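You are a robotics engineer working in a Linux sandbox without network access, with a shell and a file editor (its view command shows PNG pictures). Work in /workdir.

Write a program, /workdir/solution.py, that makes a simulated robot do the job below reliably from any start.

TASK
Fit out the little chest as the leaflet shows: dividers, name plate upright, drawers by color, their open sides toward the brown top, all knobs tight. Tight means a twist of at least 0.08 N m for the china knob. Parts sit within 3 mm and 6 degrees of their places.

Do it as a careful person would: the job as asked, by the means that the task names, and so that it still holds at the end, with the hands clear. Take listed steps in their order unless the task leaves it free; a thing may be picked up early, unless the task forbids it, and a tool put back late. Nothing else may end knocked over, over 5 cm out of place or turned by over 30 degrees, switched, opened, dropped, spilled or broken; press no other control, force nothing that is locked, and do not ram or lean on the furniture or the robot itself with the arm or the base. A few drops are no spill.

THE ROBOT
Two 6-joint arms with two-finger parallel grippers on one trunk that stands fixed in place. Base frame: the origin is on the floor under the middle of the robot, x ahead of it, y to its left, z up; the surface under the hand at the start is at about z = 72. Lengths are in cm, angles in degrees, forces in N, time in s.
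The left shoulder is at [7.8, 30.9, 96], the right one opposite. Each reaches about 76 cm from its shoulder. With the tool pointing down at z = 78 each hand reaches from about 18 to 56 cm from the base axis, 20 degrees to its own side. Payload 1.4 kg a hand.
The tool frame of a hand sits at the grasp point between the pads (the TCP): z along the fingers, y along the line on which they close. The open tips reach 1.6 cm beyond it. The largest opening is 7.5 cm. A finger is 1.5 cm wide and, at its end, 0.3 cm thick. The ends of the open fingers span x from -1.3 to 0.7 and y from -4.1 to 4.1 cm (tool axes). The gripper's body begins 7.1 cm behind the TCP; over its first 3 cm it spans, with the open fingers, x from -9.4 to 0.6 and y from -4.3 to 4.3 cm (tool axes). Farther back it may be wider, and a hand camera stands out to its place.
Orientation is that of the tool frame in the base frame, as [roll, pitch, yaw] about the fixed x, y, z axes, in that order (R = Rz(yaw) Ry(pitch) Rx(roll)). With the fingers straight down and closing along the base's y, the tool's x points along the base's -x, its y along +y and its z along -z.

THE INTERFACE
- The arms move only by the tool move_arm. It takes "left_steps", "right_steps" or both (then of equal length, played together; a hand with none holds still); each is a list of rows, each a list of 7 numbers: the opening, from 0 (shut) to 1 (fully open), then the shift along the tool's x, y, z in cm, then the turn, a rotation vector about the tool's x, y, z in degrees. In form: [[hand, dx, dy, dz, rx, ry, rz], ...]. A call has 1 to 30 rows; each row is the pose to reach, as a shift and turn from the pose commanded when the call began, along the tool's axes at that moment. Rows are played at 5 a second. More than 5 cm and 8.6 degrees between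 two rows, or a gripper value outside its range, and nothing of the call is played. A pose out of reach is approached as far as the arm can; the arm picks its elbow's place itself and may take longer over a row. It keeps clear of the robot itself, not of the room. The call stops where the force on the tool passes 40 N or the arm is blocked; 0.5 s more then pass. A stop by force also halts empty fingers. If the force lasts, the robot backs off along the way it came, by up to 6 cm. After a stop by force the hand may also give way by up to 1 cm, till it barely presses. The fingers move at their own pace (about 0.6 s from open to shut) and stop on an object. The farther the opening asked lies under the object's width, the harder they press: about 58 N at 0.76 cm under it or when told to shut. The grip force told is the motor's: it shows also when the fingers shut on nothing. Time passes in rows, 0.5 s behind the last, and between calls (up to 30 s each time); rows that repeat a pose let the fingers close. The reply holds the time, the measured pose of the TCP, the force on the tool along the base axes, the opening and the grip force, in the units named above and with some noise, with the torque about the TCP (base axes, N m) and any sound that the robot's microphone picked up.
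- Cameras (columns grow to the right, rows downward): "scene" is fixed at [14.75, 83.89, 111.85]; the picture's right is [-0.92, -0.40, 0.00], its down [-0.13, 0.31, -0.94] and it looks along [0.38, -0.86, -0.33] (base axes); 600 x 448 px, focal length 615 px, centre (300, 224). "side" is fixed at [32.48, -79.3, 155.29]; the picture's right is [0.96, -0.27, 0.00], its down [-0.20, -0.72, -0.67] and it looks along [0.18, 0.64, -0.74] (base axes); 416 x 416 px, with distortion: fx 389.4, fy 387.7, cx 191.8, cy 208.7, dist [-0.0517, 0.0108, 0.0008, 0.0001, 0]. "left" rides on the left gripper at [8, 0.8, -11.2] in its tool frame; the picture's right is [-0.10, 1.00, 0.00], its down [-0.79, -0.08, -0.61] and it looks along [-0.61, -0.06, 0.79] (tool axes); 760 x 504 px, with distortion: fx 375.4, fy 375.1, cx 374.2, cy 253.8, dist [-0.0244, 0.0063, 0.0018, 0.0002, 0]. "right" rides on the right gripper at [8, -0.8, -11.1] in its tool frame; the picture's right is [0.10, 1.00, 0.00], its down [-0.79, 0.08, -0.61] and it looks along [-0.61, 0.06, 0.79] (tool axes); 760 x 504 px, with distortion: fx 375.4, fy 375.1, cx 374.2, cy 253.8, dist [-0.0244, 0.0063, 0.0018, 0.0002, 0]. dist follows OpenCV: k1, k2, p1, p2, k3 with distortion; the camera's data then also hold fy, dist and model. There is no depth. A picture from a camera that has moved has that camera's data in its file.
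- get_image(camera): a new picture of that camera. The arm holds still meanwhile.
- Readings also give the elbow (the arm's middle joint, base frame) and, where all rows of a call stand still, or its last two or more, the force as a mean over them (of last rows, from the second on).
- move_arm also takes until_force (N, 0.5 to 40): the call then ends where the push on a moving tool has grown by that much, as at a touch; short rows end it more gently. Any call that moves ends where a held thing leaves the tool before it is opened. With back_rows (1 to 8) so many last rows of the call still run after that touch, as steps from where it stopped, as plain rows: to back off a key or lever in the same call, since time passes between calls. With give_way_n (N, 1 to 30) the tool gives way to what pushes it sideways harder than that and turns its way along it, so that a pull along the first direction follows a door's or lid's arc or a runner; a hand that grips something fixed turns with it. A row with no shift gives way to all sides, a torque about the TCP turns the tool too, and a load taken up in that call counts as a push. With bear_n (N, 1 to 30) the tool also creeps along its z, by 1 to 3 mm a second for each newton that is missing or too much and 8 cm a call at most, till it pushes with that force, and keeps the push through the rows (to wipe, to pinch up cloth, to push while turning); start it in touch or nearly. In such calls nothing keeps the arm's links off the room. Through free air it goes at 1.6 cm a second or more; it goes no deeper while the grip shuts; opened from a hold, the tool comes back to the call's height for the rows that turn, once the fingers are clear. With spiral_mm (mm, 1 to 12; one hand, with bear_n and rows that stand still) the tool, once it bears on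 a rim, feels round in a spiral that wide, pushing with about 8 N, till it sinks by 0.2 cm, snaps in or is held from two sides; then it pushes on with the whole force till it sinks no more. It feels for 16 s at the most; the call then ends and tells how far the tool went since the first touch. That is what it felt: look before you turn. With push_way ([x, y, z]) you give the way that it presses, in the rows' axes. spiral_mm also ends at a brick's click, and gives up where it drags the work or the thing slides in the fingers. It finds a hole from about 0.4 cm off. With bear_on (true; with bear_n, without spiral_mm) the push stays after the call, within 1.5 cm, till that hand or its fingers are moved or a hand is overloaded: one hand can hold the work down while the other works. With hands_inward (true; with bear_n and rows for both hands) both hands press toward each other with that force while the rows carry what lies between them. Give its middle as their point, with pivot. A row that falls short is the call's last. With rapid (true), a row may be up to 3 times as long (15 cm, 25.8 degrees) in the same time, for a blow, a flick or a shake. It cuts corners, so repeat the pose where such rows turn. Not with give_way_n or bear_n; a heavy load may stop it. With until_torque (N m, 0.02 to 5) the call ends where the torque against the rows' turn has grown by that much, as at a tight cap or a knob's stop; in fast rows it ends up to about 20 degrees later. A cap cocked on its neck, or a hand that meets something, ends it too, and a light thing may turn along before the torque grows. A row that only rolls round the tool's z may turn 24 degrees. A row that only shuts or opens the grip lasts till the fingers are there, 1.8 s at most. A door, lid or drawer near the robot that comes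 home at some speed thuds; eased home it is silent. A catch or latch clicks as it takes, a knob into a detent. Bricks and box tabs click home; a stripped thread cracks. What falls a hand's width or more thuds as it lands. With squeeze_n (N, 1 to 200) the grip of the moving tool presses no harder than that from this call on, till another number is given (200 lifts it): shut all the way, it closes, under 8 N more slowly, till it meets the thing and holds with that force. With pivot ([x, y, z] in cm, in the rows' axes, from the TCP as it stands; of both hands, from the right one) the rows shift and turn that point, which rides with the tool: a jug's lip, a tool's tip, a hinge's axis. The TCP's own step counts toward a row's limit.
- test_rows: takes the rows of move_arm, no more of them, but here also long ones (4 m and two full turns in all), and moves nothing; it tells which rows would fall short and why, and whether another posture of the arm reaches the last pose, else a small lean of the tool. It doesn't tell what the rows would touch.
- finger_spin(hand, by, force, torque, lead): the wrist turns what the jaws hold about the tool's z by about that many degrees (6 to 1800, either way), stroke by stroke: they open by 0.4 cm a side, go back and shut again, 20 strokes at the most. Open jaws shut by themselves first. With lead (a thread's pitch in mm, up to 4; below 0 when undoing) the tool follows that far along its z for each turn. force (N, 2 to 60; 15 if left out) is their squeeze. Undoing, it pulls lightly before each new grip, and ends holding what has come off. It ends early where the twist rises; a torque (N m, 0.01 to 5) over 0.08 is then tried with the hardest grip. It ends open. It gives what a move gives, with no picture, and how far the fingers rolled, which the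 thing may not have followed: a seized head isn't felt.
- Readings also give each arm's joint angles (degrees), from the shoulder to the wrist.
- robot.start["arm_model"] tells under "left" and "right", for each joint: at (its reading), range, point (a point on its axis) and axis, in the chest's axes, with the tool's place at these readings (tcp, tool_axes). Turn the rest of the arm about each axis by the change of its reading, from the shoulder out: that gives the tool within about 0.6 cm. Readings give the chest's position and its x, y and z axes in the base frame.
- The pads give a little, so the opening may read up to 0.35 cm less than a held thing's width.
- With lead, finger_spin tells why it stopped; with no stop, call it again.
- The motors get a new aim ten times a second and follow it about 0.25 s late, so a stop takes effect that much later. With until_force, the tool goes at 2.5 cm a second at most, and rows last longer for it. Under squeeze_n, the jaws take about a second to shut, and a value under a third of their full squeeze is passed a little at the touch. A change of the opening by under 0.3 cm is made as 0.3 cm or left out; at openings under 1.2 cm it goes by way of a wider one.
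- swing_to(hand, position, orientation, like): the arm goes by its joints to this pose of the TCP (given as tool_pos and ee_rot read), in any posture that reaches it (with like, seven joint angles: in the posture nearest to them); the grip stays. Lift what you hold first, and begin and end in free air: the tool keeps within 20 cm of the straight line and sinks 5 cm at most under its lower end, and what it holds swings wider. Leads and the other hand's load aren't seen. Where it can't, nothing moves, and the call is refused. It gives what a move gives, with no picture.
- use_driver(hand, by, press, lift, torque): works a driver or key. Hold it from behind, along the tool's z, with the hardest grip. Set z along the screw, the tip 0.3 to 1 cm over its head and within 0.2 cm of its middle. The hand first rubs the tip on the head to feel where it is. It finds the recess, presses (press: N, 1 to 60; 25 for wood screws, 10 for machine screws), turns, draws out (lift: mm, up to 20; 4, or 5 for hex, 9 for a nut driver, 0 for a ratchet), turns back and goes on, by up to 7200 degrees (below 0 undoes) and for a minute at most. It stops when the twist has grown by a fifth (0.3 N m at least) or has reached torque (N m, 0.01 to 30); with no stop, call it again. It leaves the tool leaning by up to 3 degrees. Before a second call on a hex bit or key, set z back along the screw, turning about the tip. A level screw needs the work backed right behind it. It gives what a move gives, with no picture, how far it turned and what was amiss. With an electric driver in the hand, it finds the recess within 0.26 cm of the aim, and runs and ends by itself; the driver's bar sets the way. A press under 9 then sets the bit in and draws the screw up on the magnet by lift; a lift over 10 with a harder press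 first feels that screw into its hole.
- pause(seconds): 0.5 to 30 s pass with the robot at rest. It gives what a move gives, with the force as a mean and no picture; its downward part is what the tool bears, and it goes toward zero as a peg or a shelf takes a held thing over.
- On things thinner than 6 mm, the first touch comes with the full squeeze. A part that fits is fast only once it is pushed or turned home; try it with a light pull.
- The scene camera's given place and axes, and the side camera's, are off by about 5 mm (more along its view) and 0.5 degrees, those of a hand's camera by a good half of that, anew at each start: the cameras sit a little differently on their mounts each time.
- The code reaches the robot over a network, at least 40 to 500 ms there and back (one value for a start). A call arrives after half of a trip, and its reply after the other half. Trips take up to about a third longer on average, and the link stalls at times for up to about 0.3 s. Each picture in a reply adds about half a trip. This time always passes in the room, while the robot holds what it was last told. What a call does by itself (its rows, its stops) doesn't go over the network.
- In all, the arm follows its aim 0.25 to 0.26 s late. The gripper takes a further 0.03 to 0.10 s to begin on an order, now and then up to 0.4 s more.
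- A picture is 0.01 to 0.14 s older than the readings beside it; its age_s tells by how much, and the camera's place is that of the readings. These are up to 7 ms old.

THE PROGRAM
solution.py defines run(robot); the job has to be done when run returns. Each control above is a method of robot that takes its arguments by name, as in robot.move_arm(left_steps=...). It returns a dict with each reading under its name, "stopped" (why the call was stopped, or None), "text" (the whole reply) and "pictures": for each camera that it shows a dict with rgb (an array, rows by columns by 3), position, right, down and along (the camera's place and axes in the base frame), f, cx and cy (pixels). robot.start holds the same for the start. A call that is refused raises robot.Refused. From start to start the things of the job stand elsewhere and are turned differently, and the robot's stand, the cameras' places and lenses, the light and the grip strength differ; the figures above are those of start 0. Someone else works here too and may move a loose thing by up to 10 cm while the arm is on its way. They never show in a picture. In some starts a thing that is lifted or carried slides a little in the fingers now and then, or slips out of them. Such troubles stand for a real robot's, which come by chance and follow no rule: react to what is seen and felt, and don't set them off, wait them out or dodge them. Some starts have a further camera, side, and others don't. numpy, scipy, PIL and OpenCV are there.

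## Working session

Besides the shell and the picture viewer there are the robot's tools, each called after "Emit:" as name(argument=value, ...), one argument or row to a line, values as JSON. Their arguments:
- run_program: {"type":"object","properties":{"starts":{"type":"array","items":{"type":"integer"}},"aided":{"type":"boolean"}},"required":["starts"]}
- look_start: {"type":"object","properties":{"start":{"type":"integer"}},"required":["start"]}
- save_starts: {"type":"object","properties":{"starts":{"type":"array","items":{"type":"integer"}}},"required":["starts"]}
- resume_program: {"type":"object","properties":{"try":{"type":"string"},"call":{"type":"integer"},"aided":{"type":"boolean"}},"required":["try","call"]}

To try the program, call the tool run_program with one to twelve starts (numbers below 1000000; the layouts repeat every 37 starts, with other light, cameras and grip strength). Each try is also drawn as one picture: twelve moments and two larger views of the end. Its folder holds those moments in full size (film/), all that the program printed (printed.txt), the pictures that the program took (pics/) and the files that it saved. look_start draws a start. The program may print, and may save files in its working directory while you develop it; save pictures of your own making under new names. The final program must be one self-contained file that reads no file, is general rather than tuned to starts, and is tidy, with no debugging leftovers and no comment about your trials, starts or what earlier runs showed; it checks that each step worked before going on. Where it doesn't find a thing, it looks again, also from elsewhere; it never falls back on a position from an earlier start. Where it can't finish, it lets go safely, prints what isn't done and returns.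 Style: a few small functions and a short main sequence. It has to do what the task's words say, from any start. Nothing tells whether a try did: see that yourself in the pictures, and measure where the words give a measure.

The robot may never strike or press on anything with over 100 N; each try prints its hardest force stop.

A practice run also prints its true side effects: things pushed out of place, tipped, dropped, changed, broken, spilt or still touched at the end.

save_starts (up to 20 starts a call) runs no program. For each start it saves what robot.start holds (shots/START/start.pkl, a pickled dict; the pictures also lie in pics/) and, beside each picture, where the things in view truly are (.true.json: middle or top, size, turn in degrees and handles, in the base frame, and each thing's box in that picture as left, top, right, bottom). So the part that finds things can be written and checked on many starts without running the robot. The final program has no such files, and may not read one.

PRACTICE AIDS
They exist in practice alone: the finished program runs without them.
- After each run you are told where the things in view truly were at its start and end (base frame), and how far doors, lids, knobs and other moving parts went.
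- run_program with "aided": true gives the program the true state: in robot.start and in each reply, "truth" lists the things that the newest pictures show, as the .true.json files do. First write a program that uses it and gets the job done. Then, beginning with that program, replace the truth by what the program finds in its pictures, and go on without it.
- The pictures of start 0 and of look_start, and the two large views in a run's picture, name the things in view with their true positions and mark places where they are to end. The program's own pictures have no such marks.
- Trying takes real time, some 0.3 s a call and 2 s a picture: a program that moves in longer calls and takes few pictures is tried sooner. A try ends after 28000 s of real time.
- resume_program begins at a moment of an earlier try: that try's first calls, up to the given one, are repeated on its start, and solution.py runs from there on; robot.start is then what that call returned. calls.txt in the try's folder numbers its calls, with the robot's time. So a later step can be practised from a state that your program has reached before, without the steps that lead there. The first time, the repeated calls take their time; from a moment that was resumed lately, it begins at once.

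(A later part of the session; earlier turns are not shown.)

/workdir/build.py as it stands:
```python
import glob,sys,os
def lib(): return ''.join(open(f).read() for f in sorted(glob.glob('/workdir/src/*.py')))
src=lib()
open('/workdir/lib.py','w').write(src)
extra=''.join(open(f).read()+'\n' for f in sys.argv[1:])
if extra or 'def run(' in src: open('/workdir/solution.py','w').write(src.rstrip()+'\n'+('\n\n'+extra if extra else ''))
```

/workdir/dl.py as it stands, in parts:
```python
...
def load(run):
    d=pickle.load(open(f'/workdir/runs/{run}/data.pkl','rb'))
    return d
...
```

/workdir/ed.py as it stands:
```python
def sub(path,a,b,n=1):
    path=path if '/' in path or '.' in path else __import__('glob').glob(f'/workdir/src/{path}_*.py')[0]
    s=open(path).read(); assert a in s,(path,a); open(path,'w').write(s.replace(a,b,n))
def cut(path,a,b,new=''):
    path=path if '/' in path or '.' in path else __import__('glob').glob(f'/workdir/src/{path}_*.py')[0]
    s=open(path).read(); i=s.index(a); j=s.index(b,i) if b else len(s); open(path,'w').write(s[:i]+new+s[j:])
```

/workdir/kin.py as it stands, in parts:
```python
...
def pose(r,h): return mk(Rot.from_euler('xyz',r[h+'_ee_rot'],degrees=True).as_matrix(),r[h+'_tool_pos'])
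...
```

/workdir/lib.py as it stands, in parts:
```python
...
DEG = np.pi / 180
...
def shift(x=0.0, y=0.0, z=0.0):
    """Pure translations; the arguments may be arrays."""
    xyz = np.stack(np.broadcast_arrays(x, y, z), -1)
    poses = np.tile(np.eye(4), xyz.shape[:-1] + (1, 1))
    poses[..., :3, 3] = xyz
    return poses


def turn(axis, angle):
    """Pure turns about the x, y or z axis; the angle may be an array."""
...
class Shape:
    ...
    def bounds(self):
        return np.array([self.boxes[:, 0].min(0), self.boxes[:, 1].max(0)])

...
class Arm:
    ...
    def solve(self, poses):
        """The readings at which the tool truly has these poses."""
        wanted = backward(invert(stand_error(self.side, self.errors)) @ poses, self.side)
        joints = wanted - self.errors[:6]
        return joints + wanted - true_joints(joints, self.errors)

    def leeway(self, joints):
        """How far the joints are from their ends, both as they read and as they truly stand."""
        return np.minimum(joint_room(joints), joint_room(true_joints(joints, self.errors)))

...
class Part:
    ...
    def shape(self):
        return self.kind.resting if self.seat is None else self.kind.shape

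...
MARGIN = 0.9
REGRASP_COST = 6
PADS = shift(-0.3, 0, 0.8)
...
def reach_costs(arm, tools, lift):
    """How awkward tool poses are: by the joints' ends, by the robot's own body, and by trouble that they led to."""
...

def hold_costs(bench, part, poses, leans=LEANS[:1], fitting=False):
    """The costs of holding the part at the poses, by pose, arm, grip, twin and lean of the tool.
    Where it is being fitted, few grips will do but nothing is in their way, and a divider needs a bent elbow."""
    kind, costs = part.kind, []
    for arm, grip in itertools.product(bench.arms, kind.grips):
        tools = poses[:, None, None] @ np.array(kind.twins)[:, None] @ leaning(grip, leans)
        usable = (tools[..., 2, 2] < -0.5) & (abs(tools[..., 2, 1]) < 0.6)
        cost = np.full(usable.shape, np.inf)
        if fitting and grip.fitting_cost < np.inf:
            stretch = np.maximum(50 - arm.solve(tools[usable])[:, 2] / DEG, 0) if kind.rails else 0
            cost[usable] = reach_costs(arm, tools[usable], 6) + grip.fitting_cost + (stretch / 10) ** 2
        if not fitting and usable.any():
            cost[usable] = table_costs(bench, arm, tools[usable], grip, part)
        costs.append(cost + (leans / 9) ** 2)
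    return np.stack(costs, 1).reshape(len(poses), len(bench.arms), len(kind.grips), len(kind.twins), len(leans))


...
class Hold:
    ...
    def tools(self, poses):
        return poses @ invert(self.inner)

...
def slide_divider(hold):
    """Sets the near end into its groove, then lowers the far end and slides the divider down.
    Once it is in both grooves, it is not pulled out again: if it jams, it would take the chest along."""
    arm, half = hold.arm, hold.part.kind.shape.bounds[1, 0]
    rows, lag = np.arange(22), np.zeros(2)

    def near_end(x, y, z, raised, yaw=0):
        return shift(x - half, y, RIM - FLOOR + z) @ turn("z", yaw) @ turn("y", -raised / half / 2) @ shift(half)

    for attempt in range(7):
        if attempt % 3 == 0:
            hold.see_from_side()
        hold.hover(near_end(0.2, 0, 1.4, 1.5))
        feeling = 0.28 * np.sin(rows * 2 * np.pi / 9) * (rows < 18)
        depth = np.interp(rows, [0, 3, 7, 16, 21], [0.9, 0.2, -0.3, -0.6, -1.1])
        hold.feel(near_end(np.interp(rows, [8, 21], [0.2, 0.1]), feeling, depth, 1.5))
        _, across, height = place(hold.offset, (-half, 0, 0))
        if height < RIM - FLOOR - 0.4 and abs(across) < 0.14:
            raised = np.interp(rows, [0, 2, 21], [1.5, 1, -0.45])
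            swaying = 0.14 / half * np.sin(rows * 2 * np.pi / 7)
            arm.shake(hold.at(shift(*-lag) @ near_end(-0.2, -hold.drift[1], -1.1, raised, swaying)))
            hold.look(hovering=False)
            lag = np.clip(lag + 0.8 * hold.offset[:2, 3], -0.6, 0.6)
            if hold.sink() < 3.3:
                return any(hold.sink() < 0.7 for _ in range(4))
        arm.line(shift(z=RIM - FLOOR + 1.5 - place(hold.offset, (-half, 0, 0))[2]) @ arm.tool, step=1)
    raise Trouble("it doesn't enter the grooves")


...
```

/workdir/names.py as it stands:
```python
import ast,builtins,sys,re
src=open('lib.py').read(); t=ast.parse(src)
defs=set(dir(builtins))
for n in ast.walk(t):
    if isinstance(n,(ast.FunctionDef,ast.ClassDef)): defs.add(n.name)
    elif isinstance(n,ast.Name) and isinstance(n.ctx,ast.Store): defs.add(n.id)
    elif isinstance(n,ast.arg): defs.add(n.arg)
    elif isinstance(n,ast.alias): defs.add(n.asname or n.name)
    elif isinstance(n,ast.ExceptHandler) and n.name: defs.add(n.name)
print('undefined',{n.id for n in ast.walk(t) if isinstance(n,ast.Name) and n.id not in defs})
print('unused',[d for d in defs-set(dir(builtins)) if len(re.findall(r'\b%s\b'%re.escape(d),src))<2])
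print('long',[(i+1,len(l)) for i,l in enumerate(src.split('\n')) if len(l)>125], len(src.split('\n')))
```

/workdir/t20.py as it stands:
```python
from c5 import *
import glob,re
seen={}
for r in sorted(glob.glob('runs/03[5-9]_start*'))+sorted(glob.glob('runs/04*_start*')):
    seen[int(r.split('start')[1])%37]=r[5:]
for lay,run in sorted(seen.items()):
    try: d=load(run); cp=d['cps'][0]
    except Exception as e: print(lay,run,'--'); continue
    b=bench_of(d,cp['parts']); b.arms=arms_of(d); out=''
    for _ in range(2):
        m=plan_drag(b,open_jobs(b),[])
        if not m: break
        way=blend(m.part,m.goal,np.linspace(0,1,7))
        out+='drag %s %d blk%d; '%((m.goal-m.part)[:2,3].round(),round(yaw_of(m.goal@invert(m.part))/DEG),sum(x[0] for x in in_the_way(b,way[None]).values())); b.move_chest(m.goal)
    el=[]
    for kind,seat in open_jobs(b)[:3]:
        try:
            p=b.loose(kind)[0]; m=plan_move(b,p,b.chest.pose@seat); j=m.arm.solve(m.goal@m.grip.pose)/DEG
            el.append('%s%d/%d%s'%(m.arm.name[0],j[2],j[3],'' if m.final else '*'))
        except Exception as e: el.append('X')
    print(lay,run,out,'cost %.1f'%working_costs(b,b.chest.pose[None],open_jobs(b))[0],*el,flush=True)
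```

```bash
cd /workdir && sleep 100; paste -d'\n' t20a.txt t20b.txt
```

```text
0 042_start148 drag [-10.  -4.] 0 blk0;  cost 10.2 r86/49 r88/48 r68/57
0 042_start148 drag [-10.  -4.] 0 blk0;  cost 10.2 r86/49 r88/48 r68/57
1 042_start149 drag [-4. -2.] -15 blk0;  cost 15.9 r66/56 r45/66 r71/53
1 042_start149 drag [-4. -2.] -15 blk0;  cost 16.1 r66/56 r45/66 r71/53
2 042_start150 drag [-12.  -2.] 0 blk1;  cost 11.4 r70/59 r48/70 r67/61
2 042_start150 drag [-12.  -2.] 0 blk1;  cost 11.4 r70/59 r48/70 r67/61
3 041_start114 drag [-8. -4.] 0 blk0;  cost 22.3 r47/66 r32/67 r43/68
3 041_start114 drag [-8. -4.] 0 blk0;  cost 26.0 r47/66 r32/67 r43/68
4 038_start78 drag [-10. -10.] -60 blk2;  cost 15.0 r65/61 r66/61 r38/74
4 038_start78 drag [-10. -10.] -60 blk2;  cost 15.3 r65/61 r66/61 r44/71
5 042_start153 drag [-4.  0.] 0 blk0;  cost 13.8 r53/72 r48/74 r49/66
5 042_start153 drag [-4.  0.] 0 blk0;  cost 13.8 r53/72 r48/74 r49/66
6 042_start154 drag [-8.  0.] 0 blk0;  cost 24.2 r54/58 r51/59 r41/58
6 042_start154 drag [-8.  0.] 0 blk0;  cost 24.9 r54/58 r51/59 r41/58
7 042_start155  cost 16.3 r39/76 r32/80 r39/67
7 042_start155  cost 19.2 r39/76 r56/58 r39/67
8 040_start119 drag [-12.   2.] -30 blk0;  cost 14.7 r59/65 r43/73 r53/68
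8 040_start119 drag [-12.   2.] -30 blk0;  cost 14.7 r59/65 r43/73 r53/68
9 040_start120 drag [-12.   0.] 0 blk0;  cost 13.3 r38/70 r43/55 r42/64
9 040_start120 drag [-12.  -2.] 0 blk0;  cost 15.7 r47/65 r50/52 r50/60
10 042_start158  cost 10.0 r64/64 r39/76 r61/66
10 042_start158 drag [-6.  0.] 0 blk0;  cost 4.8 r80/56 r61/66 r79/57
11 038_start85 drag [ 4. -2.] -15 blk0;  cost 5.3 r60/65 r53/69 r51/70
11 038_start85 drag [ 4. -2.] -15 blk0;  cost 5.3 r60/65 r53/69 r51/70
12 042_start160 drag [-2. -6.] 15 blk0;  cost 4.8 r65/58 r67/58 r41/70
12 042_start160 drag [-2. -6.] 15 blk0;  cost 5.4 r65/58 r67/58 r41/70
13 042_start161 drag [-8. -8.] -30 blk0;  cost 2.9 r76/57 r63/63 r71/59
13 042_start161 drag [-8. -8.] -30 blk0;  cost 2.9 r76/57 r63/63 r71/59
14 042_start162 drag [-12.  -6.] 15 blk0;  cost 17.5 r57/66 r52/68 r33/77
14 042_start162 drag [-12.  -6.] 15 blk0;  cost 17.6 r57/66 r52/68 r54/58
15 039_start89 drag [-10.  -4.] 0 blk0;  cost 5.7 r76/57 r78/57 r55/68
15 039_start89 drag [-10.  -4.] 0 blk0;  cost 5.7 r76/57 r78/57 r55/68
16 041_start127 drag [-10.   0.] 0 blk0;  cost 5.9 r93/46 r75/54 r93/46
16 041_start127 drag [-10.   0.] 0 blk0;  cost 5.9 r93/46 r75/54 r93/46
17 041_start128 drag [-10.  -6.] 15 blk0;  cost 8.5 r87/50 r69/58 r85/51
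17 041_start128 drag [-10.  -6.] 15 blk0;  cost 8.5 r87/50 r69/58 r85/51
18 040_start129 drag [-14.  -2.] 0 blk1;  cost 16.0 r63/56 r39/69 r45/72
18 040_start129 drag [-14.  -4.] 0 blk1;  cost 16.3 r69/54 r48/64 r52/69
19 040_start130 drag [-14.  -4.] 30 blk1;  cost 15.8 r52/67 r50/68 r37/69
19 040_start130 drag [-14.  -4.] 30 blk1;  cost 17.3 r52/67 r50/68 r37/69
21 040_start132 drag [-14.   2.] -30 blk0;  cost 10.7 r59/67 r32/81 r57/69
21 040_start132 drag [-14.   2.] -30 blk0;  cost 11.4 r59/67 r51/64 r57/69
22 041_start133 drag [-12.  -4.] 30 blk0;  cost 12.0 r47/67 r40/64 r44/69
22 041_start133 drag [-12.  -8.] 15 blk1;  cost 8.9 r61/61 r41/70 r56/63
23 040_start134 drag [-14.   0.] 75 blk1;  cost 15.2 r42/77 r39/79 r26/79
23 040_start134 drag [-14.   0.] 75 blk1;  cost 16.7 r60/61 r56/64 r45/63
24 041_start135 drag [-8. -2.] 0 blk0;  cost 17.7 r39/72 r42/61 r56/54
24 041_start135 drag [-8. -2.] 0 blk0;  cost 19.5 r39/72 r42/61 r56/54
25 041_start136 drag [-12.  -2.] 0 blk0;  cost 15.7 r56/66 r51/68 r54/59
25 041_start136 drag [-12.  -2.] 0 blk0;  cost 15.7 r56/66 r51/68 r54/59
26 038_start100 drag [2. 0.] 0 blk0;  cost 14.6 r62/66 r59/67 r36/78
26 038_start100  cost 19.8 r67/63 r64/64 r44/74
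27 041_start138 drag [-8. -2.] 0 blk0;  cost 9.6 r42/72 r42/63 r36/75
27 041_start138 drag [-8. -2.] 0 blk0;  cost 10.9 r42/72 r42/63 r58/54
28 038_start102 drag [-10.  -4.] 30 blk0;  cost 101.1 r80/49 r73/52 r76/51
28 038_start102 drag [-10.  -4.] 30 blk0;  cost 101.1 r80/49 r73/52 r76/51
29 041_start140 drag [-8. -2.] 0 blk0;  cost 3.3 r80/56 r63/64 r81/56
29 041_start140 drag [-8. -2.] 0 blk0;  cost 3.3 r80/56 r63/64 r81/56
30 039_start141 --
30 039_start141 --
31 041_start142 drag [-6.  0.] 0 blk0;  cost 4.4 r78/57 r75/58 r62/64
31 041_start142 drag [-6.  0.] 0 blk0;  cost 4.4 r78/57 r75/58 r62/64
32 038_start106 drag [-8. -4.] 0 blk0;  cost 10.5 r75/57 r57/66 r72/59
32 038_start106 drag [-8. -4.] 0 blk0;  cost 10.5 r75/57 r57/66 r72/59
34 038_start108 drag [-8. -2.] 0 blk0;  cost 7.0 r67/59 r66/60 r42/72
34 038_start108 drag [-10.  -2.] 15 blk0;  cost 5.5 r71/58 r68/59 r50/68
35 038_start109 drag [-14.   2.] 30 blk0;  cost 23.1 r42/66 r50/49 r47/59
35 038_start109 drag [-14.   2.] 30 blk0;  cost 23.8 r42/66 r50/49 r47/59
36 041_start147 drag [-10.  -4.] 30 blk0;  cost 4.4 r63/61 r56/64 r58/63
36 041_start147 drag [-10.  -4.] 30 blk0;  cost 4.4 r63/61 r56/64 r58/63
```

```bash
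cd /workdir && cat > e53.py <<'EOF'
from ed import *
cut('70','''            stretch = np.maximum(50''','''        if not fitting and usable''','''            cost[usable] = reach_costs(arm, tools[usable], 6) + grip.fitting_cost
            cost[usable] += entering_costs(arm, tools[usable], kind.shape) if kind.rails else 0
''')
sub('70',''', and a divider needs a bent elbow."""''','''."""''')
sub('70','''def hold_costs(''','''def entering_costs(arm, tools, divider):
    """A divider enters its grooves with the far end raised. Feeling for them needs a bent elbow and free joints."""
    joints = arm.solve(shift(z=6) @ tools @ turn("y", -RAISED / divider.bounds[1, 0] / 2))
    lacks = np.maximum([45 * DEG - joints[:, 2], 18 * DEG - arm.leeway(joints)], 0)
    return np.square(lacks / (9 * DEG)).sum(0)


def hold_costs(''')
sub('70','''REGRASP_COST = 6''','''RAISED = 1.5
REGRASP_COST = 6''')
sub('85','near_end(0.2, 0, 1.4, 1.5)','near_end(0.2, 0, 1.4, RAISED)')
sub('85','feeling, depth, 1.5)','feeling, depth, RAISED)')
sub('85','[1.5, 1, -0.45]','[RAISED, 1, -0.45]')
sub('t20.py','''    try: d=load(run)''','''    if sys.argv[1:] and str(lay) not in sys.argv[1:]: continue
    try: d=load(run)''')
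sub('t20.py','m.arm.solve(m.goal@m.grip.pose)',"m.arm.solve(shift(z=6)@m.goal@m.grip.pose@turn('y',-.75/kind.shape.bounds[1,0]))")
sub('t20.py',"'%s%d/%d%s'%(m.arm.name[0],j[2],j[3],","'%s%d/%d/%d%s'%(m.arm.name[0],j[2],j[3],j[5],")
EOF
python e53.py && python build.py dev_log.py && python names.py && (python t20.py 1 3 7 8 9 12 28 26 & python t20.py 19 23 24 27 35 6 4 21; wait) | sort -n
```

```text
undefined set()
unused ['run']
long [] 2194
1 042_start149  cost 16.3 r49/68/-39 r49/57/59 r50/66/51
3 041_start114 drag [-8. -4.] 0 blk0;  cost 22.5 r49/69/48 r40/65/-50 r51/66/-45
4 038_start78 drag [-10.  -8.] 45 blk2;  cost 15.0 r44/79/-86 r54/66/4 r51/68/11
6 042_start154 drag [-8.  0.] 0 blk0;  cost 24.2 r55/61/-46 r57/58/48 r48/57/53
7 042_start155  cost 16.6 r39/81/-61 r46/73/29 r50/62/36
8 040_start119 drag [-12.   2.] -30 blk0;  cost 14.7 r57/73/-76 r55/68/21 r64/64/14
9 040_start120 drag [-12.   0.] 0 blk0;  cost 13.9 r38/75/58 r53/50/-40 r53/59/-35
12 042_start160 drag [-2. -6.] 15 blk0;  cost 6.3 r68/61/12 r65/66/-79 r38/78/-84
19 040_start130 drag [-14.  -4.] 30 blk1;  cost 15.9 r55/70/-34 r55/69/56 r43/70/62
21 040_start132 drag [-14.   2.] -30 blk0;  cost 10.8 r61/71/-47 r42/78/47 r63/68/43
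23 040_start134 drag [-14.   0.] 75 blk1;  cost 15.3 r45/80/-38 r47/77/52 r51/63/59
24 041_start135 drag [-8. -2.] 0 blk0;  cost 18.3 r38/78/66 r53/56/-30 r66/49/-24
26 038_start100 drag [2. 0.] 0 blk0;  cost 14.6 r63/70/46 r65/66/-44 r45/76/-49
27 041_start138 drag [-8. -2.] 0 blk0;  cost 9.6 r42/77/65 r52/59/-32 r48/69/-25
28 038_start102 drag [-10.  -4.] 30 blk0;  cost 101.1 r77/60/-87 r81/50/11 r83/49/3
35 038_start109 drag [-14.   2.] 30 blk0;  cost 23.3 r41/72/65 r59/44/-34 r57/54/-28
```

```bash
cd /workdir && rm -rf src_bak7 && cp -r src src_bak7
```

```text
(no output)
```

Emit:
run_program(
  starts=[168,181,186,178,171,167,170,188,183,176],
)

```text
start 168: the program ran to its end; ended at 3208 s after 1418 calls; force stops 0; side effects: none; picture: runs/043_start168/film.png
truly, at the start (base frame, cm): little chest frame middle [51.7, 3.0, 74.9], turned -24.0 degrees; long divider middle [67.7, -26.5, 75.1], turned -90.0 degrees; short divider middle [58.0, -30.0, 75.1], turned 0.0 degrees; short divider middle [58.0, -35.3, 75.1], turned 0.0 degrees; name plate middle [42.0, -30.7, 73.3], turned -49.0 degrees; red mini drawer middle [57.5, 29.6, 76.0], turned -85.0 degrees; yellow mini drawer middle [67.4, 39.6, 76.0], turned -80.0 degrees; green mini drawer middle [42.7, 38.0, 76.0], turned 167.0 degrees; pink mini drawer middle [69.5, 26.5, 76.0], turned -116.0 degrees; teal mini drawer middle [57.7, 38.8, 76.0], turned -20.0 degrees; grey mini drawer middle [44.7, 22.7, 76.0], turned 170.0 degrees; china knob middle [61.5, -18.3, 74.1], turned 0.0 degrees; china knob middle [59.2, -24.2, 74.1], turned 44.0 degrees; china knob middle [49.0, -17.6, 74.1], turned -88.0 degrees; china knob middle [52.8, -22.6, 74.1], turned -24.0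 degrees; china knob middle [39.1, -16.1, 73.2], turned 114.0 degrees
truly, at the end (base frame, cm): little chest frame middle [43.1, 3.8, 74.9], turned -83.0 degrees; long divider middle [42.3, 3.8, 74.8], turned -83.0 degrees; short divider middle [42.0, 6.7, 74.8], turned 7.0 degrees; short divider middle [42.7, 0.8, 74.8], turned 7.0 degrees; name plate middle [49.1, 4.5, 77.6], turned -83.0 degrees; red mini drawer middle [44.2, 9.9, 76.0], turned -83.0 degrees; yellow mini drawer middle [44.8, 4.1, 76.0], turned -82.0 degrees; green mini drawer middle [45.5, -1.8, 76.0], turned -83.0 degrees; pink mini drawer middle [39.1, 9.3, 76.0], turned -83.0 degrees; teal mini drawer middle [39.8, 3.5, 76.0], turned -83.0 degrees; grey mini drawer middle [40.5, -2.4, 76.0], turned -83.0 degrees; china knob middle [45.5, -1.8, 79.4], turned 124.0 degrees; china knob middle [39.1, 9.3, 79.4], turned -156.0 degrees; china knob middle [39.8, 3.5, 79.4], turned -3.0 degrees; china knob middle [44.8, 4.1, 79.4], turned -91.0 degrees; china knob middle [44.1, 9.9, 79.4], turned -148.0 degrees
1010s PRESS pink drawer 0.89
1587s knob: the fingers didn't close on it
2787s SEARCH knob
3208s The chest is fitted out.
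3208s END real 4574s pics 343 open 0

start 181: the program ran to its end; ended at 3580 s after 1351 calls; force stops 0; side effects: none; picture: runs/043_start181/film.png
truly, at the start (base frame, cm): little chest frame middle [47.8, 5.7, 74.9], turned 158.0 degrees; long divider middle [57.7, -26.5, 75.1], turned -90.0 degrees; short divider middle [48.0, -30.0, 75.1], turned 0.0 degrees; short divider middle [48.0, -35.3, 75.1], turned 0.0 degrees; name plate middle [45.3, -45.1, 72.5], turned 78.0 degrees; red mini drawer middle [45.0, 28.1, 76.0], turned -84.0 degrees; yellow mini drawer middle [55.9, 37.1, 76.0], turned -27.0 degrees; green mini drawer middle [30.6, 36.0, 76.0], turned -17.0 degrees; pink mini drawer middle [57.2, 26.0, 76.0], turned 1.0 degrees; teal mini drawer middle [44.2, 35.4, 76.0], turned -163.0 degrees; grey mini drawer middle [32.8, 25.2, 76.0], turned -116.0 degrees; china knob middle [48.8, -20.2, 74.1], turned -166.0 degrees; china knob middle [50.5, -25.5, 74.1], turned 92.0 degrees; china knob middle [51.3, -10.6, 73.2], turned 50.0 degrees; china knob middle [46.6, -27.2, 74.1], turned -178.0 degrees; china knob middle [33.3, -15.6, 74.1], turned 108.0 degrees
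truly, at the end (base frame, cm): little chest frame middle [35.9, 6.6, 74.9], turned 161.0 degrees; long divider middle [36.1, 7.3, 74.8], turned 161.0 degrees; short divider middle [38.9, 6.4, 74.8], turned 71.0 degrees; short divider middle [33.4, 8.3, 74.8], turned 71.0 degrees; name plate middle [33.9, 0.9, 77.6], turned 161.0 degrees; red mini drawer middle [40.9, 3.0, 76.0], turned 161.0 degrees; yellow mini drawer middle [35.3, 4.9, 76.0], turned 161.0 degrees; green mini drawer middle [29.8, 6.8, 76.0], turned 161.0 degrees; pink mini drawer middle [42.5, 7.8, 76.0], turned 160.0 degrees; teal mini drawer middle [37.0, 9.7, 76.0], turned 161.0 degrees; grey mini drawer middle [31.5, 11.6, 76.0], turned 163.0 degrees; china knob middle [42.5, 7.8, 79.4], turned -88.0 degrees; china knob middle [37.0, 9.7, 79.4], turned 172.0 degrees; china knob middle [29.8, 6.9, 79.4], turned -145.0 degrees; china knob middle [31.5, 11.6, 79.4], turned 70.0 degrees; china knob middle [35.4, 4.9, 79.4], turned -171.0 degrees
803s yellow drawer: it doesn't go in
1113s PRESS grey drawer 0.76
2576s knob: it doesn't go in
3579s The chest is fitted out.
3579s END real 5033s pics 337 open 0

start 186: the program ran to its end; ended at 2776 s after 1287 calls; force stops 0; side effects: none; picture: runs/043_start186/film.png
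truly, at the start (base frame, cm): little chest frame middle [38.6, 11.4, 74.9], turned -90.0 degrees; long divider middle [52.5, -22.3, 75.1], turned -87.0 degrees; short divider middle [43.0, -26.2, 75.1], turned 3.0 degrees; short divider middle [43.2, -31.5, 75.1], turned 3.0 degrees; name plate middle [25.6, -30.1, 73.0], turned 47.0 degrees; red mini drawer middle [40.1, 33.7, 76.0], turned -87.0 degrees; yellow mini drawer middle [48.9, 51.9, 75.7], turned -134.0 degrees; green mini drawer middle [26.2, 40.8, 76.0], turned -125.0 degrees; pink mini drawer middle [48.3, 30.5, 76.0], turned -120.0 degrees; teal mini drawer middle [40.5, 43.6, 76.0], turned 98.0 degrees; grey mini drawer middle [32.3, 31.5, 76.0], turned -2.0 degrees; china knob middle [45.3, -7.8, 73.2], turned -99.0 degrees; china knob middle [46.2, -19.9, 74.1], turned 3.0 degrees; china knob middle [45.8, -4.6, 73.2], turned -169.0 degrees; china knob middle [37.0, -23.5, 74.1], turned 109.0 degrees; china knob middle [35.3, -4.1, 73.2], turned 3.0 degrees
truly, at the end (base frame, cm): little chest frame middle [34.8, 9.0, 74.9], turned -90.0 degrees; long divider middle [34.0, 9.0, 74.8], turned -90.0 degrees; short divider middle [34.0, 12.0, 74.8], turned 0.0 degrees; short divider middle [34.0, 6.1, 74.8], turned 0.0 degrees; name plate middle [40.9, 9.0, 77.6], turned -89.0 degrees; red mini drawer middle [36.6, 15.0, 76.0], turned -90.0 degrees; yellow mini drawer middle [36.6, 9.1, 76.0], turned -90.0 degrees; green mini drawer middle [36.6, 3.2, 76.0], turned -90.0 degrees; pink mini drawer middle [31.5, 15.0, 76.0], turned -89.0 degrees; teal mini drawer middle [31.5, 9.1, 76.0], turned -90.0 degrees; grey mini drawer middle [31.5, 3.1, 76.0], turned -90.0 degrees; china knob middle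 [36.5, 3.2, 79.4], turned 58.0 degrees; china knob middle [31.6, 9.1, 79.4], turned 167.0 degrees; china knob middle [36.5, 9.1, 79.4], turned -9.0 degrees; china knob middle [31.5, 3.1, 79.4], turned -32.0 degrees; china knob middle [36.5, 14.9, 79.4], turned -172.0 degrees
787s pink drawer: it doesn't go in
1556s knob: the fingers met something
2776s The chest is fitted out.
2776s END real 4130s pics 313 open 0

start 178: the program ran to its end; ended at 2558 s after 1105 calls; force stops 0; side effects: none; picture: runs/043_start178/film.png
truly, at the start (base frame, cm): little chest frame middle [45.1, 6.3, 74.9], turned -12.0 degrees; long divider middle [52.7, -21.5, 75.1], turned -90.0 degrees; short divider middle [43.0, -25.0, 75.1], turned 0.0 degrees; short divider middle [43.0, -30.3, 75.1], turned 0.0 degrees; name plate middle [25.1, -31.3, 73.0], turned 177.0 degrees; red mini drawer middle [41.6, 34.8, 76.0], turned 94.0 degrees; yellow mini drawer middle [51.5, 47.5, 76.0], turned 178.0 degrees; green mini drawer middle [28.7, 46.8, 76.0], turned -103.0 degrees; pink mini drawer middle [46.6, 25.8, 75.6], turned 101.0 degrees; teal mini drawer middle [42.4, 42.3, 76.0], turned -19.0 degrees; grey mini drawer middle [30.4, 25.4, 75.5], turned 154.0 degrees; china knob middle [46.5, -13.3, 74.1], turned 0.0 degrees; china knob middle [46.5, -18.8, 74.1], turned 0.0 degrees; china knob middle [38.5, -11.8, 74.1], turned -27.0 degrees; china knob middle [37.5, -21.5, 74.1], turned 164.0 degrees; china knob middle [30.7, -17.2, 74.1], turned 125.0 degrees
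truly, at the end (base frame, cm): little chest frame middle [40.0, 3.7, 74.9], turned -13.0 degrees; long divider middle [39.8, 3.1, 74.8], turned 167.0 degrees; short divider middle [36.9, 3.7, 74.8], turned 77.0 degrees; short divider middle [42.7, 2.4, 74.8], turned 77.0 degrees; name plate middle [41.4, 9.7, 77.6], turned -13.0 degrees; red mini drawer middle [34.7, 6.8, 76.0], turned -13.0 degrees; yellow mini drawer middle [40.4, 5.5, 76.0], turned -13.0 degrees; green mini drawer middle [46.1, 4.2, 76.0], turned -13.0 degrees; pink mini drawer middle [33.5, 1.9, 76.0], turned -12.0 degrees; teal mini drawer middle [39.2, 0.5, 76.0], turned -12.0 degrees; grey mini drawer middle [45.0, -0.8, 76.0], turned -11.0 degrees; china knob middle [40.4, 5.5, 79.4], turned 132.0 degrees; china knob middle [33.5, 1.9, 79.4], turned 139.0 degrees; china knob middle [34.7, 6.7, 79.4], turned 133.0 degrees; china knob middle [39.3, 0.6, 79.4], turned -146.0 degrees; china knob middle [46.1, 4.1, 79.4], turned -100.0 degrees
2557s The chest is fitted out.
2557s END real 3817s pics 268 open 0

start 171: the program ran to its end; ended at 1047 s after 426 calls; force stops 0; side effects: none; picture: runs/043_start171/film.png
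truly, at the start (base frame, cm): little chest frame middle [54.3, 7.3, 74.9], turned 10.0 degrees; long divider middle [62.7, -21.5, 75.1], turned -90.0 degrees; short divider middle [53.0, -25.0, 75.1], turned 0.0 degrees; short divider middle [53.0, -30.3, 75.1], turned 0.0 degrees; name plate middle [41.5, -39.3, 72.5], turned -180.0 degrees; red mini drawer middle [54.0, 33.8, 76.0], turned -89.0 degrees; yellow mini drawer middle [64.8, 47.8, 76.0], turned 125.0 degrees; green mini drawer middle [40.3, 53.0, 75.1], turned -72.0 degrees; pink mini drawer middle [60.5, 32.9, 76.0], turned 90.0 degrees; teal mini drawer middle [53.9, 43.8, 76.0], turned 91.0 degrees; grey mini drawer middle [37.8, 32.2, 75.6], turned 179.0 degrees; china knob middle [56.5, -13.3, 74.1], turned 0.0 degrees; china knob middle [56.5, -18.8, 74.1], turned 0.0 degrees; china knob middle [45.6, -9.0, 73.2], turned -62.0 degrees; china knob middle [47.2, -17.7, 74.1], turned -145.0 degrees; china knob middle [37.2, 5.7, 73.2], turned 111.0 degrees
truly, at the end (base frame, cm): little chest frame middle [42.4, 5.4, 74.9], turned 9.0 degrees; long divider middle [40.4, 4.1, 77.3], turned -171.0 degrees; short divider middle [51.0, -25.4, 75.1], turned 0.0 degrees; short divider middle [51.0, -30.8, 75.1], turned 0.0 degrees; name plate middle [41.5, -39.3, 72.5], turned -180.0 degrees; red mini drawer middle [54.0, 33.8, 76.0], turned -89.0 degrees; yellow mini drawer middle [64.8, 47.8, 76.0], turned 125.0 degrees; green mini drawer middle [40.3, 53.0, 75.1], turned -72.0 degrees; pink mini drawer middle [60.5, 32.9, 76.0], turned 90.0 degrees; teal mini drawer middle [53.9, 43.8, 76.0], turned 91.0 degrees; grey mini drawer middle [37.8, 32.2, 75.6], turned 179.0 degrees; china knob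 middle [54.7, -13.7, 74.1], turned -1.0 degrees; china knob middle [54.6, -19.3, 74.1], turned -1.0 degrees; china knob middle [45.6, -9.0, 73.2], turned -62.0 degrees; china knob middle [45.3, -18.0, 74.1], turned -145.0 degrees; china knob middle [46.9, 20.3, 73.2], turned -148.0 degrees
338s long divider: it isn't home
368s SEARCH long divider
525s SEARCH long divider
569s SEARCH long divider
662s SEARCH long divider
882s long divider: it can't be made out
905s SEARCH long divider
1046s SEARCH long divider
1046s SystemError('too many troubles')
1046s END real 1733s pics 126 open 16

start 167: the program ran to its end; ended at 2526 s after 1120 calls; force stops 0; side effects: none; picture: runs/043_start167/film.png
truly, at the start (base frame, cm): little chest frame middle [48.1, 15.4, 74.9], turned 60.0 degrees; long divider middle [57.7, -16.5, 75.1], turned -90.0 degrees; short divider middle [48.0, -20.0, 75.1], turned 0.0 degrees; short divider middle [48.0, -25.3, 75.1], turned 0.0 degrees; name plate middle [39.9, -20.0, 73.4], turned 75.0 degrees; red mini drawer middle [47.6, 38.9, 76.0], turned -90.0 degrees; yellow mini drawer middle [56.5, 48.9, 76.0], turned 90.0 degrees; green mini drawer middle [30.7, 48.9, 75.5], turned -79.0 degrees; pink mini drawer middle [55.0, 37.3, 76.0], turned 49.0 degrees; teal mini drawer middle [47.5, 48.9, 76.0], turned 90.0 degrees; grey mini drawer middle [28.7, 40.1, 75.1], turned -78.0 degrees; china knob middle [46.8, -1.3, 73.2], turned 167.0 degrees; china knob middle [50.6, -15.9, 74.1], turned 148.0 degrees; china knob middle [41.5, -6.2, 74.1], turned -89.0 degrees; china knob middle [45.8, -12.0, 74.1], turned -4.0 degrees; china knob middle [30.0, 12.0, 73.2], turned 42.0 degrees
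truly, at the end (base frame, cm): little chest frame middle [35.4, 11.0, 74.9], turned 90.0 degrees; long divider middle [36.1, 11.1, 74.8], turned -90.0 degrees; short divider middle [36.1, 8.1, 74.8], turned 0.0 degrees; short divider middle [36.1, 14.0, 74.8], turned 0.0 degrees; name plate middle [29.3, 11.1, 77.6], turned 90.0 degrees; red mini drawer middle [33.6, 5.2, 76.0], turned 90.0 degrees; yellow mini drawer middle [33.6, 11.0, 76.0], turned 90.0 degrees; green mini drawer middle [33.6, 16.9, 76.0], turned 90.0 degrees; pink mini drawer middle [38.6, 5.2, 76.0], turned 90.0 degrees; teal mini drawer middle [38.6, 11.0, 76.0], turned 91.0 degrees; grey mini drawer middle [38.6, 16.9, 76.0], turned 91.0 degrees; china knob middle [33.6, 11.0, 79.4], turned -60.0 degrees; china knob middle [38.6, 11.0, 79.4], turned 147.0 degrees; china knob middle [33.6, 16.9, 79.4], turned -7.0 degrees; china knob middle [38.6, 5.2, 79.4], turned 152.0 degrees; china knob middle [38.6, 16.9, 79.4], turned 68.0 degrees
2525s The chest is fitted out.
2525s END real 3902s pics 270 open 0

start 170: the program ran to its end; ended at 2578 s after 1174 calls; force stops 0; side effects: none; picture: runs/043_start170/film.png
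truly, at the start (base frame, cm): little chest frame middle [48.2, 14.1, 74.9], turned 158.0 degrees; long divider middle [57.7, -16.5, 75.1], turned -90.0 degrees; short divider middle [48.0, -20.0, 75.1], turned 0.0 degrees; short divider middle [48.0, -25.3, 75.1], turned 0.0 degrees; name plate middle [32.8, -23.3, 73.4], turned 48.0 degrees; red mini drawer middle [51.3, 40.1, 76.0], turned 152.0 degrees; yellow mini drawer middle [56.6, 53.5, 76.0], turned -82.0 degrees; green mini drawer middle [34.9, 52.4, 76.0], turned 148.0 degrees; pink mini drawer middle [56.4, 30.4, 75.5], turned 176.0 degrees; teal mini drawer middle [47.5, 48.7, 76.0], turned 92.0 degrees; grey mini drawer middle [38.1, 44.2, 76.0], turned -176.0 degrees; china knob middle [51.5, -8.3, 74.1], turned 0.0 degrees; china knob middle [51.5, -13.8, 74.1], turned 0.0 degrees; china knob middle [46.8, -7.3, 74.1], turned 30.0 degrees; china knob middle [42.0, -11.4, 74.1], turned -26.0 degrees; china knob middle [38.3, -0.6, 73.2], turned -176.0 degrees
truly, at the end (base frame, cm): little chest frame middle [36.5, 10.5, 74.9], turned -172.0 degrees; long divider middle [36.4, 11.2, 74.8], turned -172.0 degrees; short divider middle [39.4, 11.7, 74.8], turned 98.0 degrees; short divider middle [33.5, 10.8, 74.8], turned 98.0 degrees; name plate middle [37.4, 4.5, 77.6], turned -172.0 degrees; red mini drawer middle [42.6, 9.6, 76.0], turned -172.0 degrees; yellow mini drawer middle [36.8, 8.7, 76.0], turned -172.0 degrees; green mini drawer middle [31.0, 7.9, 76.0], turned -172.0 degrees; pink mini drawer middle [41.9, 14.6, 76.0], turned -171.0 degrees; teal mini drawer middle [36.1, 13.7, 76.0], turned -171.0 degrees; grey mini drawer middle [30.2, 12.9, 76.0], turned -170.0 degrees;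 china knob middle [36.1, 13.7, 79.4], turned 118.0 degrees; china knob middle [30.2, 12.9, 79.4], turned 150.0 degrees; china knob middle [31.0, 7.9, 79.4], turned -164.0 degrees; china knob middle [41.9, 14.6, 79.4], turned -3.0 degrees; china knob middle [42.6, 9.6, 79.4], turned -21.0 degrees
2577s The chest is fitted out.
2577s END real 3963s pics 284 open 0

start 188: the program ran to its end; ended at 3448 s after 1393 calls; force stops 0; side effects: none; picture: runs/043_start188/film.png
truly, at the start (base frame, cm): little chest frame middle [49.4, 13.2, 74.9], turned -174.0 degrees; long divider middle [62.7, -21.5, 75.1], turned -90.0 degrees; short divider middle [53.0, -25.0, 75.1], turned 0.0 degrees; short divider middle [53.0, -30.3, 75.1], turned 0.0 degrees; name plate middle [41.1, -23.3, 73.4], turned -5.0 degrees; red mini drawer middle [52.5, 33.4, 76.0], turned -88.0 degrees; yellow mini drawer middle [61.0, 45.8, 76.0], turned -43.0 degrees; green mini drawer middle [40.2, 40.6, 76.0], turned 157.0 degrees; pink mini drawer middle [61.5, 30.7, 76.0], turned -3.0 degrees; teal mini drawer middle [49.5, 42.6, 76.0], turned -167.0 degrees; grey mini drawer middle [35.7, 28.0, 75.5], turned -175.0 degrees; china knob middle [51.5, -1.5, 73.2], turned -31.0 degrees; china knob middle [56.5, -18.8, 74.1], turned 0.0 degrees; china knob middle [52.2, -15.7, 74.1], turned -88.0 degrees; china knob middle [48.3, -17.5, 74.1], turned 88.0 degrees; china knob middle [44.5, -3.1, 73.2], turned 73.0 degrees
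truly, at the end (base frame, cm): little chest frame middle [41.2, 10.1, 74.9], turned -174.0 degrees; long divider middle [41.1, 10.8, 74.8], turned -174.0 degrees; short divider middle [44.1, 11.1, 74.8], turned 96.0 degrees; short divider middle [38.2, 10.5, 74.8], turned 96.0 degrees; name plate middle [41.9, 4.1, 77.6], turned -174.0 degrees; red mini drawer middle [47.2, 8.9, 76.0], turned -174.0 degrees; yellow mini drawer middle [41.4, 8.3, 76.0], turned -174.0 degrees; green mini drawer middle [35.5, 7.7, 76.0], turned -174.0 degrees; pink mini drawer middle [46.7, 14.0, 76.0], turned -173.0 degrees; teal mini drawer middle [40.9, 13.3, 76.0], turned -174.0 degrees; grey mini drawer middle [35.0, 12.7, 76.0], turned -175.0 degrees; china knob middle [41.4, 8.3, 79.4], turned 125.0 degrees; china knob middle [40.9, 13.3, 79.4], turned -79.0 degrees; china knob middle [35.0, 12.7, 79.4], turned -37.0 degrees; china knob middle [46.7, 14.0, 79.4], turned -169.0 degrees; china knob middle [47.2, 9.0, 79.4], turned 131.0 degrees
667s yellow drawer: stopped in row 3 (left hand): the held thing left the t
1005s teal drawer: it doesn't go in
2968s SEARCH knob
3448s The chest is fitted out.
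3448s END real 4745s pics 342 open 0

start 183: the program ran to its end; ended at 3229 s after 1348 calls; force stops 0; side effects: none; picture: runs/043_start183/film.png
truly, at the start (base frame, cm): little chest frame middle [55.2, 7.9, 74.9], turned 142.0 degrees; long divider middle [62.8, -23.4, 75.1], turned -92.0 degrees; short divider middle [53.0, -26.6, 75.1], turned -2.0 degrees; short divider middle [52.8, -31.9, 75.1], turned -2.0 degrees; name plate middle [41.8, -35.1, 73.1], turned 73.0 degrees; red mini drawer middle [52.6, 33.5, 76.0], turned -86.0 degrees; yellow mini drawer middle [59.7, 55.6, 74.4], turned -146.0 degrees; green mini drawer middle [44.9, 41.5, 76.0], turned -78.0 degrees; pink mini drawer middle [61.9, 37.2, 76.0], turned -20.0 degrees; teal mini drawer middle [52.0, 43.5, 76.0], turned 94.0 degrees; grey mini drawer middle [35.1, 38.6, 75.5], turned 114.0 degrees; china knob middle [55.2, -13.8, 74.1], turned 132.0 degrees; china knob middle [56.7, -23.0, 74.1], turned 52.0 degrees; china knob middle [48.4, -8.2, 73.2], turned 150.0 degrees; china knob middle [49.7, -20.3, 74.1], turned -2.0 degrees; china knob middle [36.4, -0.3, 73.2], turned 80.0 degrees
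truly, at the end (base frame, cm): little chest frame middle [41.3, 11.0, 74.9], turned 173.0 degrees; long divider middle [41.4, 11.7, 74.8], turned -7.0 degrees; short divider middle [44.3, 11.4, 74.8], turned 83.0 degrees; short divider middle [38.5, 12.1, 74.8], turned 83.0 degrees; name plate middle [40.6, 5.0, 77.6], turned 173.0 degrees; red mini drawer middle [46.9, 8.6, 76.0], turned 173.0 degrees; yellow mini drawer middle [41.1, 9.3, 76.0], turned 173.0 degrees; green mini drawer middle [35.2, 10.0, 76.0], turned 173.0 degrees; pink mini drawer middle [47.6, 13.6, 76.0], turned 174.0 degrees; teal mini drawer middle [41.7, 14.3, 76.0], turned 174.0 degrees; grey mini drawer middle [35.8, 15.0, 76.0], turned 175.0 degrees; china knob middle [47.6, 13.6, 79.4], turned 29.0 degrees; china knob middle [35.8, 15.0, 79.4], turned -114.0 degrees; china knob middle [35.3, 10.0, 79.4], turned -46.0 degrees; china knob middle [41.7, 14.2, 79.4], turned -73.0 degrees; china knob middle [46.9, 8.6, 79.4], turned -102.0 degrees
439s long divider: it doesn't enter the grooves
3228s The chest is fitted out.
3228s END real 4695s pics 328 open 0

start 176: the program ran to its end; ended at 3317 s after 1329 calls; force stops 0; side effects: none; picture: runs/043_start176/film.png
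truly, at the start (base frame, cm): little chest frame middle [47.6, 4.3, 74.9], turned -80.0 degrees; long divider middle [57.7, -26.5, 75.1], turned -90.0 degrees; short divider middle [48.0, -30.0, 75.1], turned 0.0 degrees; short divider middle [48.0, -35.3, 75.1], turned 0.0 degrees; name plate middle [41.0, -46.9, 72.5], turned -6.0 degrees; red mini drawer middle [46.5, 28.5, 76.0], turned -90.0 degrees; yellow mini drawer middle [54.3, 41.0, 76.0], turned 156.0 degrees; green mini drawer middle [31.1, 44.4, 75.7], turned 102.0 degrees; pink mini drawer middle [49.8, 18.6, 74.4], turned 4.0 degrees; teal mini drawer middle [46.5, 38.5, 76.0], turned 90.0 degrees; grey mini drawer middle [30.8, 32.1, 75.7], turned -160.0 degrees; china knob middle [51.5, -18.3, 74.1], turned 0.0 degrees; china knob middle [51.5, -23.8, 74.1], turned 0.0 degrees; china knob middle [51.1, -14.0, 73.2], turned 34.0 degrees; china knob middle [42.6, -24.2, 74.1], turned -37.0 degrees; china knob middle [39.8, -19.5, 74.1], turned 83.0 degrees
truly, at the end (base frame, cm): little chest frame middle [35.3, 1.7, 74.9], turned -82.0 degrees; long divider middle [34.6, 1.6, 74.8], turned -82.0 degrees; short divider middle [34.1, 4.5, 74.8], turned 8.0 degrees; short divider middle [35.0, -1.3, 74.8], turned 8.0 degrees; name plate middle [41.3, 2.6, 77.6], turned -82.0 degrees; red mini drawer middle [36.2, 7.8, 76.0], turned -82.0 degrees; yellow mini drawer middle [37.1, 2.0, 76.0], turned -82.0 degrees; green mini drawer middle [37.9, -3.9, 76.0], turned -82.0 degrees; pink mini drawer middle [31.2, 7.1, 76.0], turned -81.0 degrees; teal mini drawer middle [32.0, 1.3, 76.0], turned -81.0 degrees; grey mini drawer middle [32.8, -4.6, 76.0], turned -80.0 degrees; china knob middle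 [37.8, -3.8, 79.4], turned 149.0 degrees; china knob middle [32.1, 1.3, 79.4], turned 160.0 degrees; china knob middle [36.2, 7.7, 79.4], turned 115.0 degrees; china knob middle [31.2, 7.1, 79.4], turned 129.0 degrees; china knob middle [37.0, 2.0, 79.4], turned -119.0 degrees
135s CALIBRATION again
1320s teal drawer: it doesn't go in
1471s PRESS teal drawer 0.59
3316s The chest is fitted out.
3316s END real 4802s pics 346 open 0
```

```bash
cd /workdir && head -75 runs/043_start171/log.txt | cut -c1-170
```

```text
70/108s CP 0 stock
70/108s stock 17
70/108s DRAG [54.57  6.67] 10 left w1.2 slant0 lean0 roll46 room21 -> stand [42.6  4.7] l0 yaw 9
76/149s  close q0.87 vote inf pics [32, 33]
76/149s LOCATE knob [37.3  5.7 73.4] l0 y0 
76/149s  plan left w2.3 slant11 lean0 roll61 room38 -> stand [47.  20.5] l0
80/160s   sight #34 [-0.07 -0.24  0.02] paint 0.99
82/161s   sight #35 [0.01 0.   0.08] paint 0.99
84/167s   grasped [-0.01  0.02 -0.03 -0.09 -0.26 -0.14] gap 2.18
87/170s   held #36 q[0.79] [ 0.  -0.   0.1 -0.2  0.4  0. ] gap 2.18
91/179s   let go tz -0.06 [1.4, 0.5, -0.2]
93/182s DRAG [54.57  6.67] 10 left w1.2 slant0 lean0 roll46 room21 -> stand [42.6  4.7] l0 yaw 9
98/199s   sight #38 [-0.36 -0.25 -0.08] paint 0.99
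100/200s   sight #39 [-8.69 -4.19  0.01] paint 0.99
102/212s   grasped [ 0.06  0.03  0.1  -0.13  0.04 -0.09] gap 1.18
110/224s DRAG [42.61  4.67] 9 None
110/224s CP 1 long divider
119/250s  close q0.87 vote inf pics [41, 42]
119/250s LOCATE long divider [ 62.9 -21.6  75.1] l0 y89 
119/250s  plan right w0.5 slant0 lean15 roll-79 room10 -> SEAT [42.6  4.7] l0
124/260s   sight #43 [0. 0. 0.] paint 1.00
126/261s   sight #44 [-0.84  1.75 -0.03] paint 1.00
128/267s   grasped [ 0.22  1.04 -0.66 -2.63  0.98  0.28] gap 0.52
131/270s   held #45 q[0.46 0.63] [-0.3  0.   0.6  0.  -0.9  0. ] gap 0.42
134/277s   SIDE #46 [np.float64(0.29)] [-2.05  0.05 -2.81  0.31 23.3   0.16]
139/286s    #47 off [ 0.71 -0.14  7.41 -0.07 -4.83 -0.27] cq0.83 [-0.   0.1 -0.1] q[0.55 0.59] [-0.3  0.   0.6  0.  -0.9  0. ] 
141/292s    #48 off [ 0.03  0.08  6.79 -0.07 -4.75  0.24] cq0.82 [ 0.  -0.  -0.1] q[0.52 0.58] [-0.3  0.   0.6  0.  -0.9  0. ] 
143/299s    #49 off [ 0.03 -0.03  4.62  0.09 -4.9  -0.03] cq0.80 [ 0.1 -0.  -0. ]  
145/305s    #50 off [-0.24  0.21  3.57  0.02  1.05 -0.  ] cq0.80 [-0.1 -0.2 -0.1]  
146/308s    sink [-0.02  0.14  3.25  0.19 -0.08  0.13] 
147/310s    sink [-0.03  0.16  3.27  0.58 -0.2   0.12] 
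148/312s    sink [-0.09  0.02  3.24  0.19  0.02  0.13] 
149/315s    sink [-0.07  0.02  3.22  0.28  0.    0.23] 
150/317s    sink [-0.06 -0.01  3.22  0.2   0.11  0.03] 
150/317s   let go tz -0.03 [-0.6, -1.6, 4.9]
153/320s   HEIGHT #51 long divider 2.27 
157/325s   HEIGHT #52 long divider nan 
161/330s   HEIGHT #53 long divider nan 
165/334s   HEIGHT #54 long divider nan 
169/338s   HEIGHT #55 long divider nan 
169/338s !! long divider: it isn't home
177/347s DRAG [42.5   4.65] 9 None
177/347s CP 2 long divider
185/368s  close q0.37 vote inf pics [57, 58]
185/368s !! SEARCH long divider
236/525s  close q0.39 vote inf pics [71, 72]
236/525s !! SEARCH long divider
257/569s  close q0.36 vote inf pics [77, 78]
257/569s !! SEARCH long divider
293/662s  close q0.34 vote inf pics [87, 88]
293/662s !! SEARCH long divider
368/882s  close q0.28 vote inf pics [109, 110]
368/882s !! long divider: it can't be made out
373/905s DRAG [42.69  4.75] 9 None
373/905s CP 3 long divider
373/905s !! SEARCH long divider
426/1046s  close q0.41 vote inf pics [124, 125]
426/1046s !! SEARCH long divider
Traceback (most recent call last):
  File "solution.py", line 2296, in run
    else: _run(robot)
          ~~~~^^^^^^^
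  File "solution.py", line 2186, in run
    do_step(bench, step)
    ~~~~~~~^^^^^^^^^^^^^
  File "solution.py", line 2169, in do_step
    part = seated[0] if seated else fit_part(bench, kind, seat, step.insert)
                                    ~~~~~~~~^^^^^^^^^^^^^^^^^^^^^^^^^^^^^^^^
  File "solution.py", line 2235, in g
    r=f(*a,**k)
  File "solution.py", line 2146, in fit_part
    part = locate(bench, kind, part)
  File "solution.py", line 2235, in g
    r=f(*a,**k)
  File "solution.py", line 1605, in locate
```

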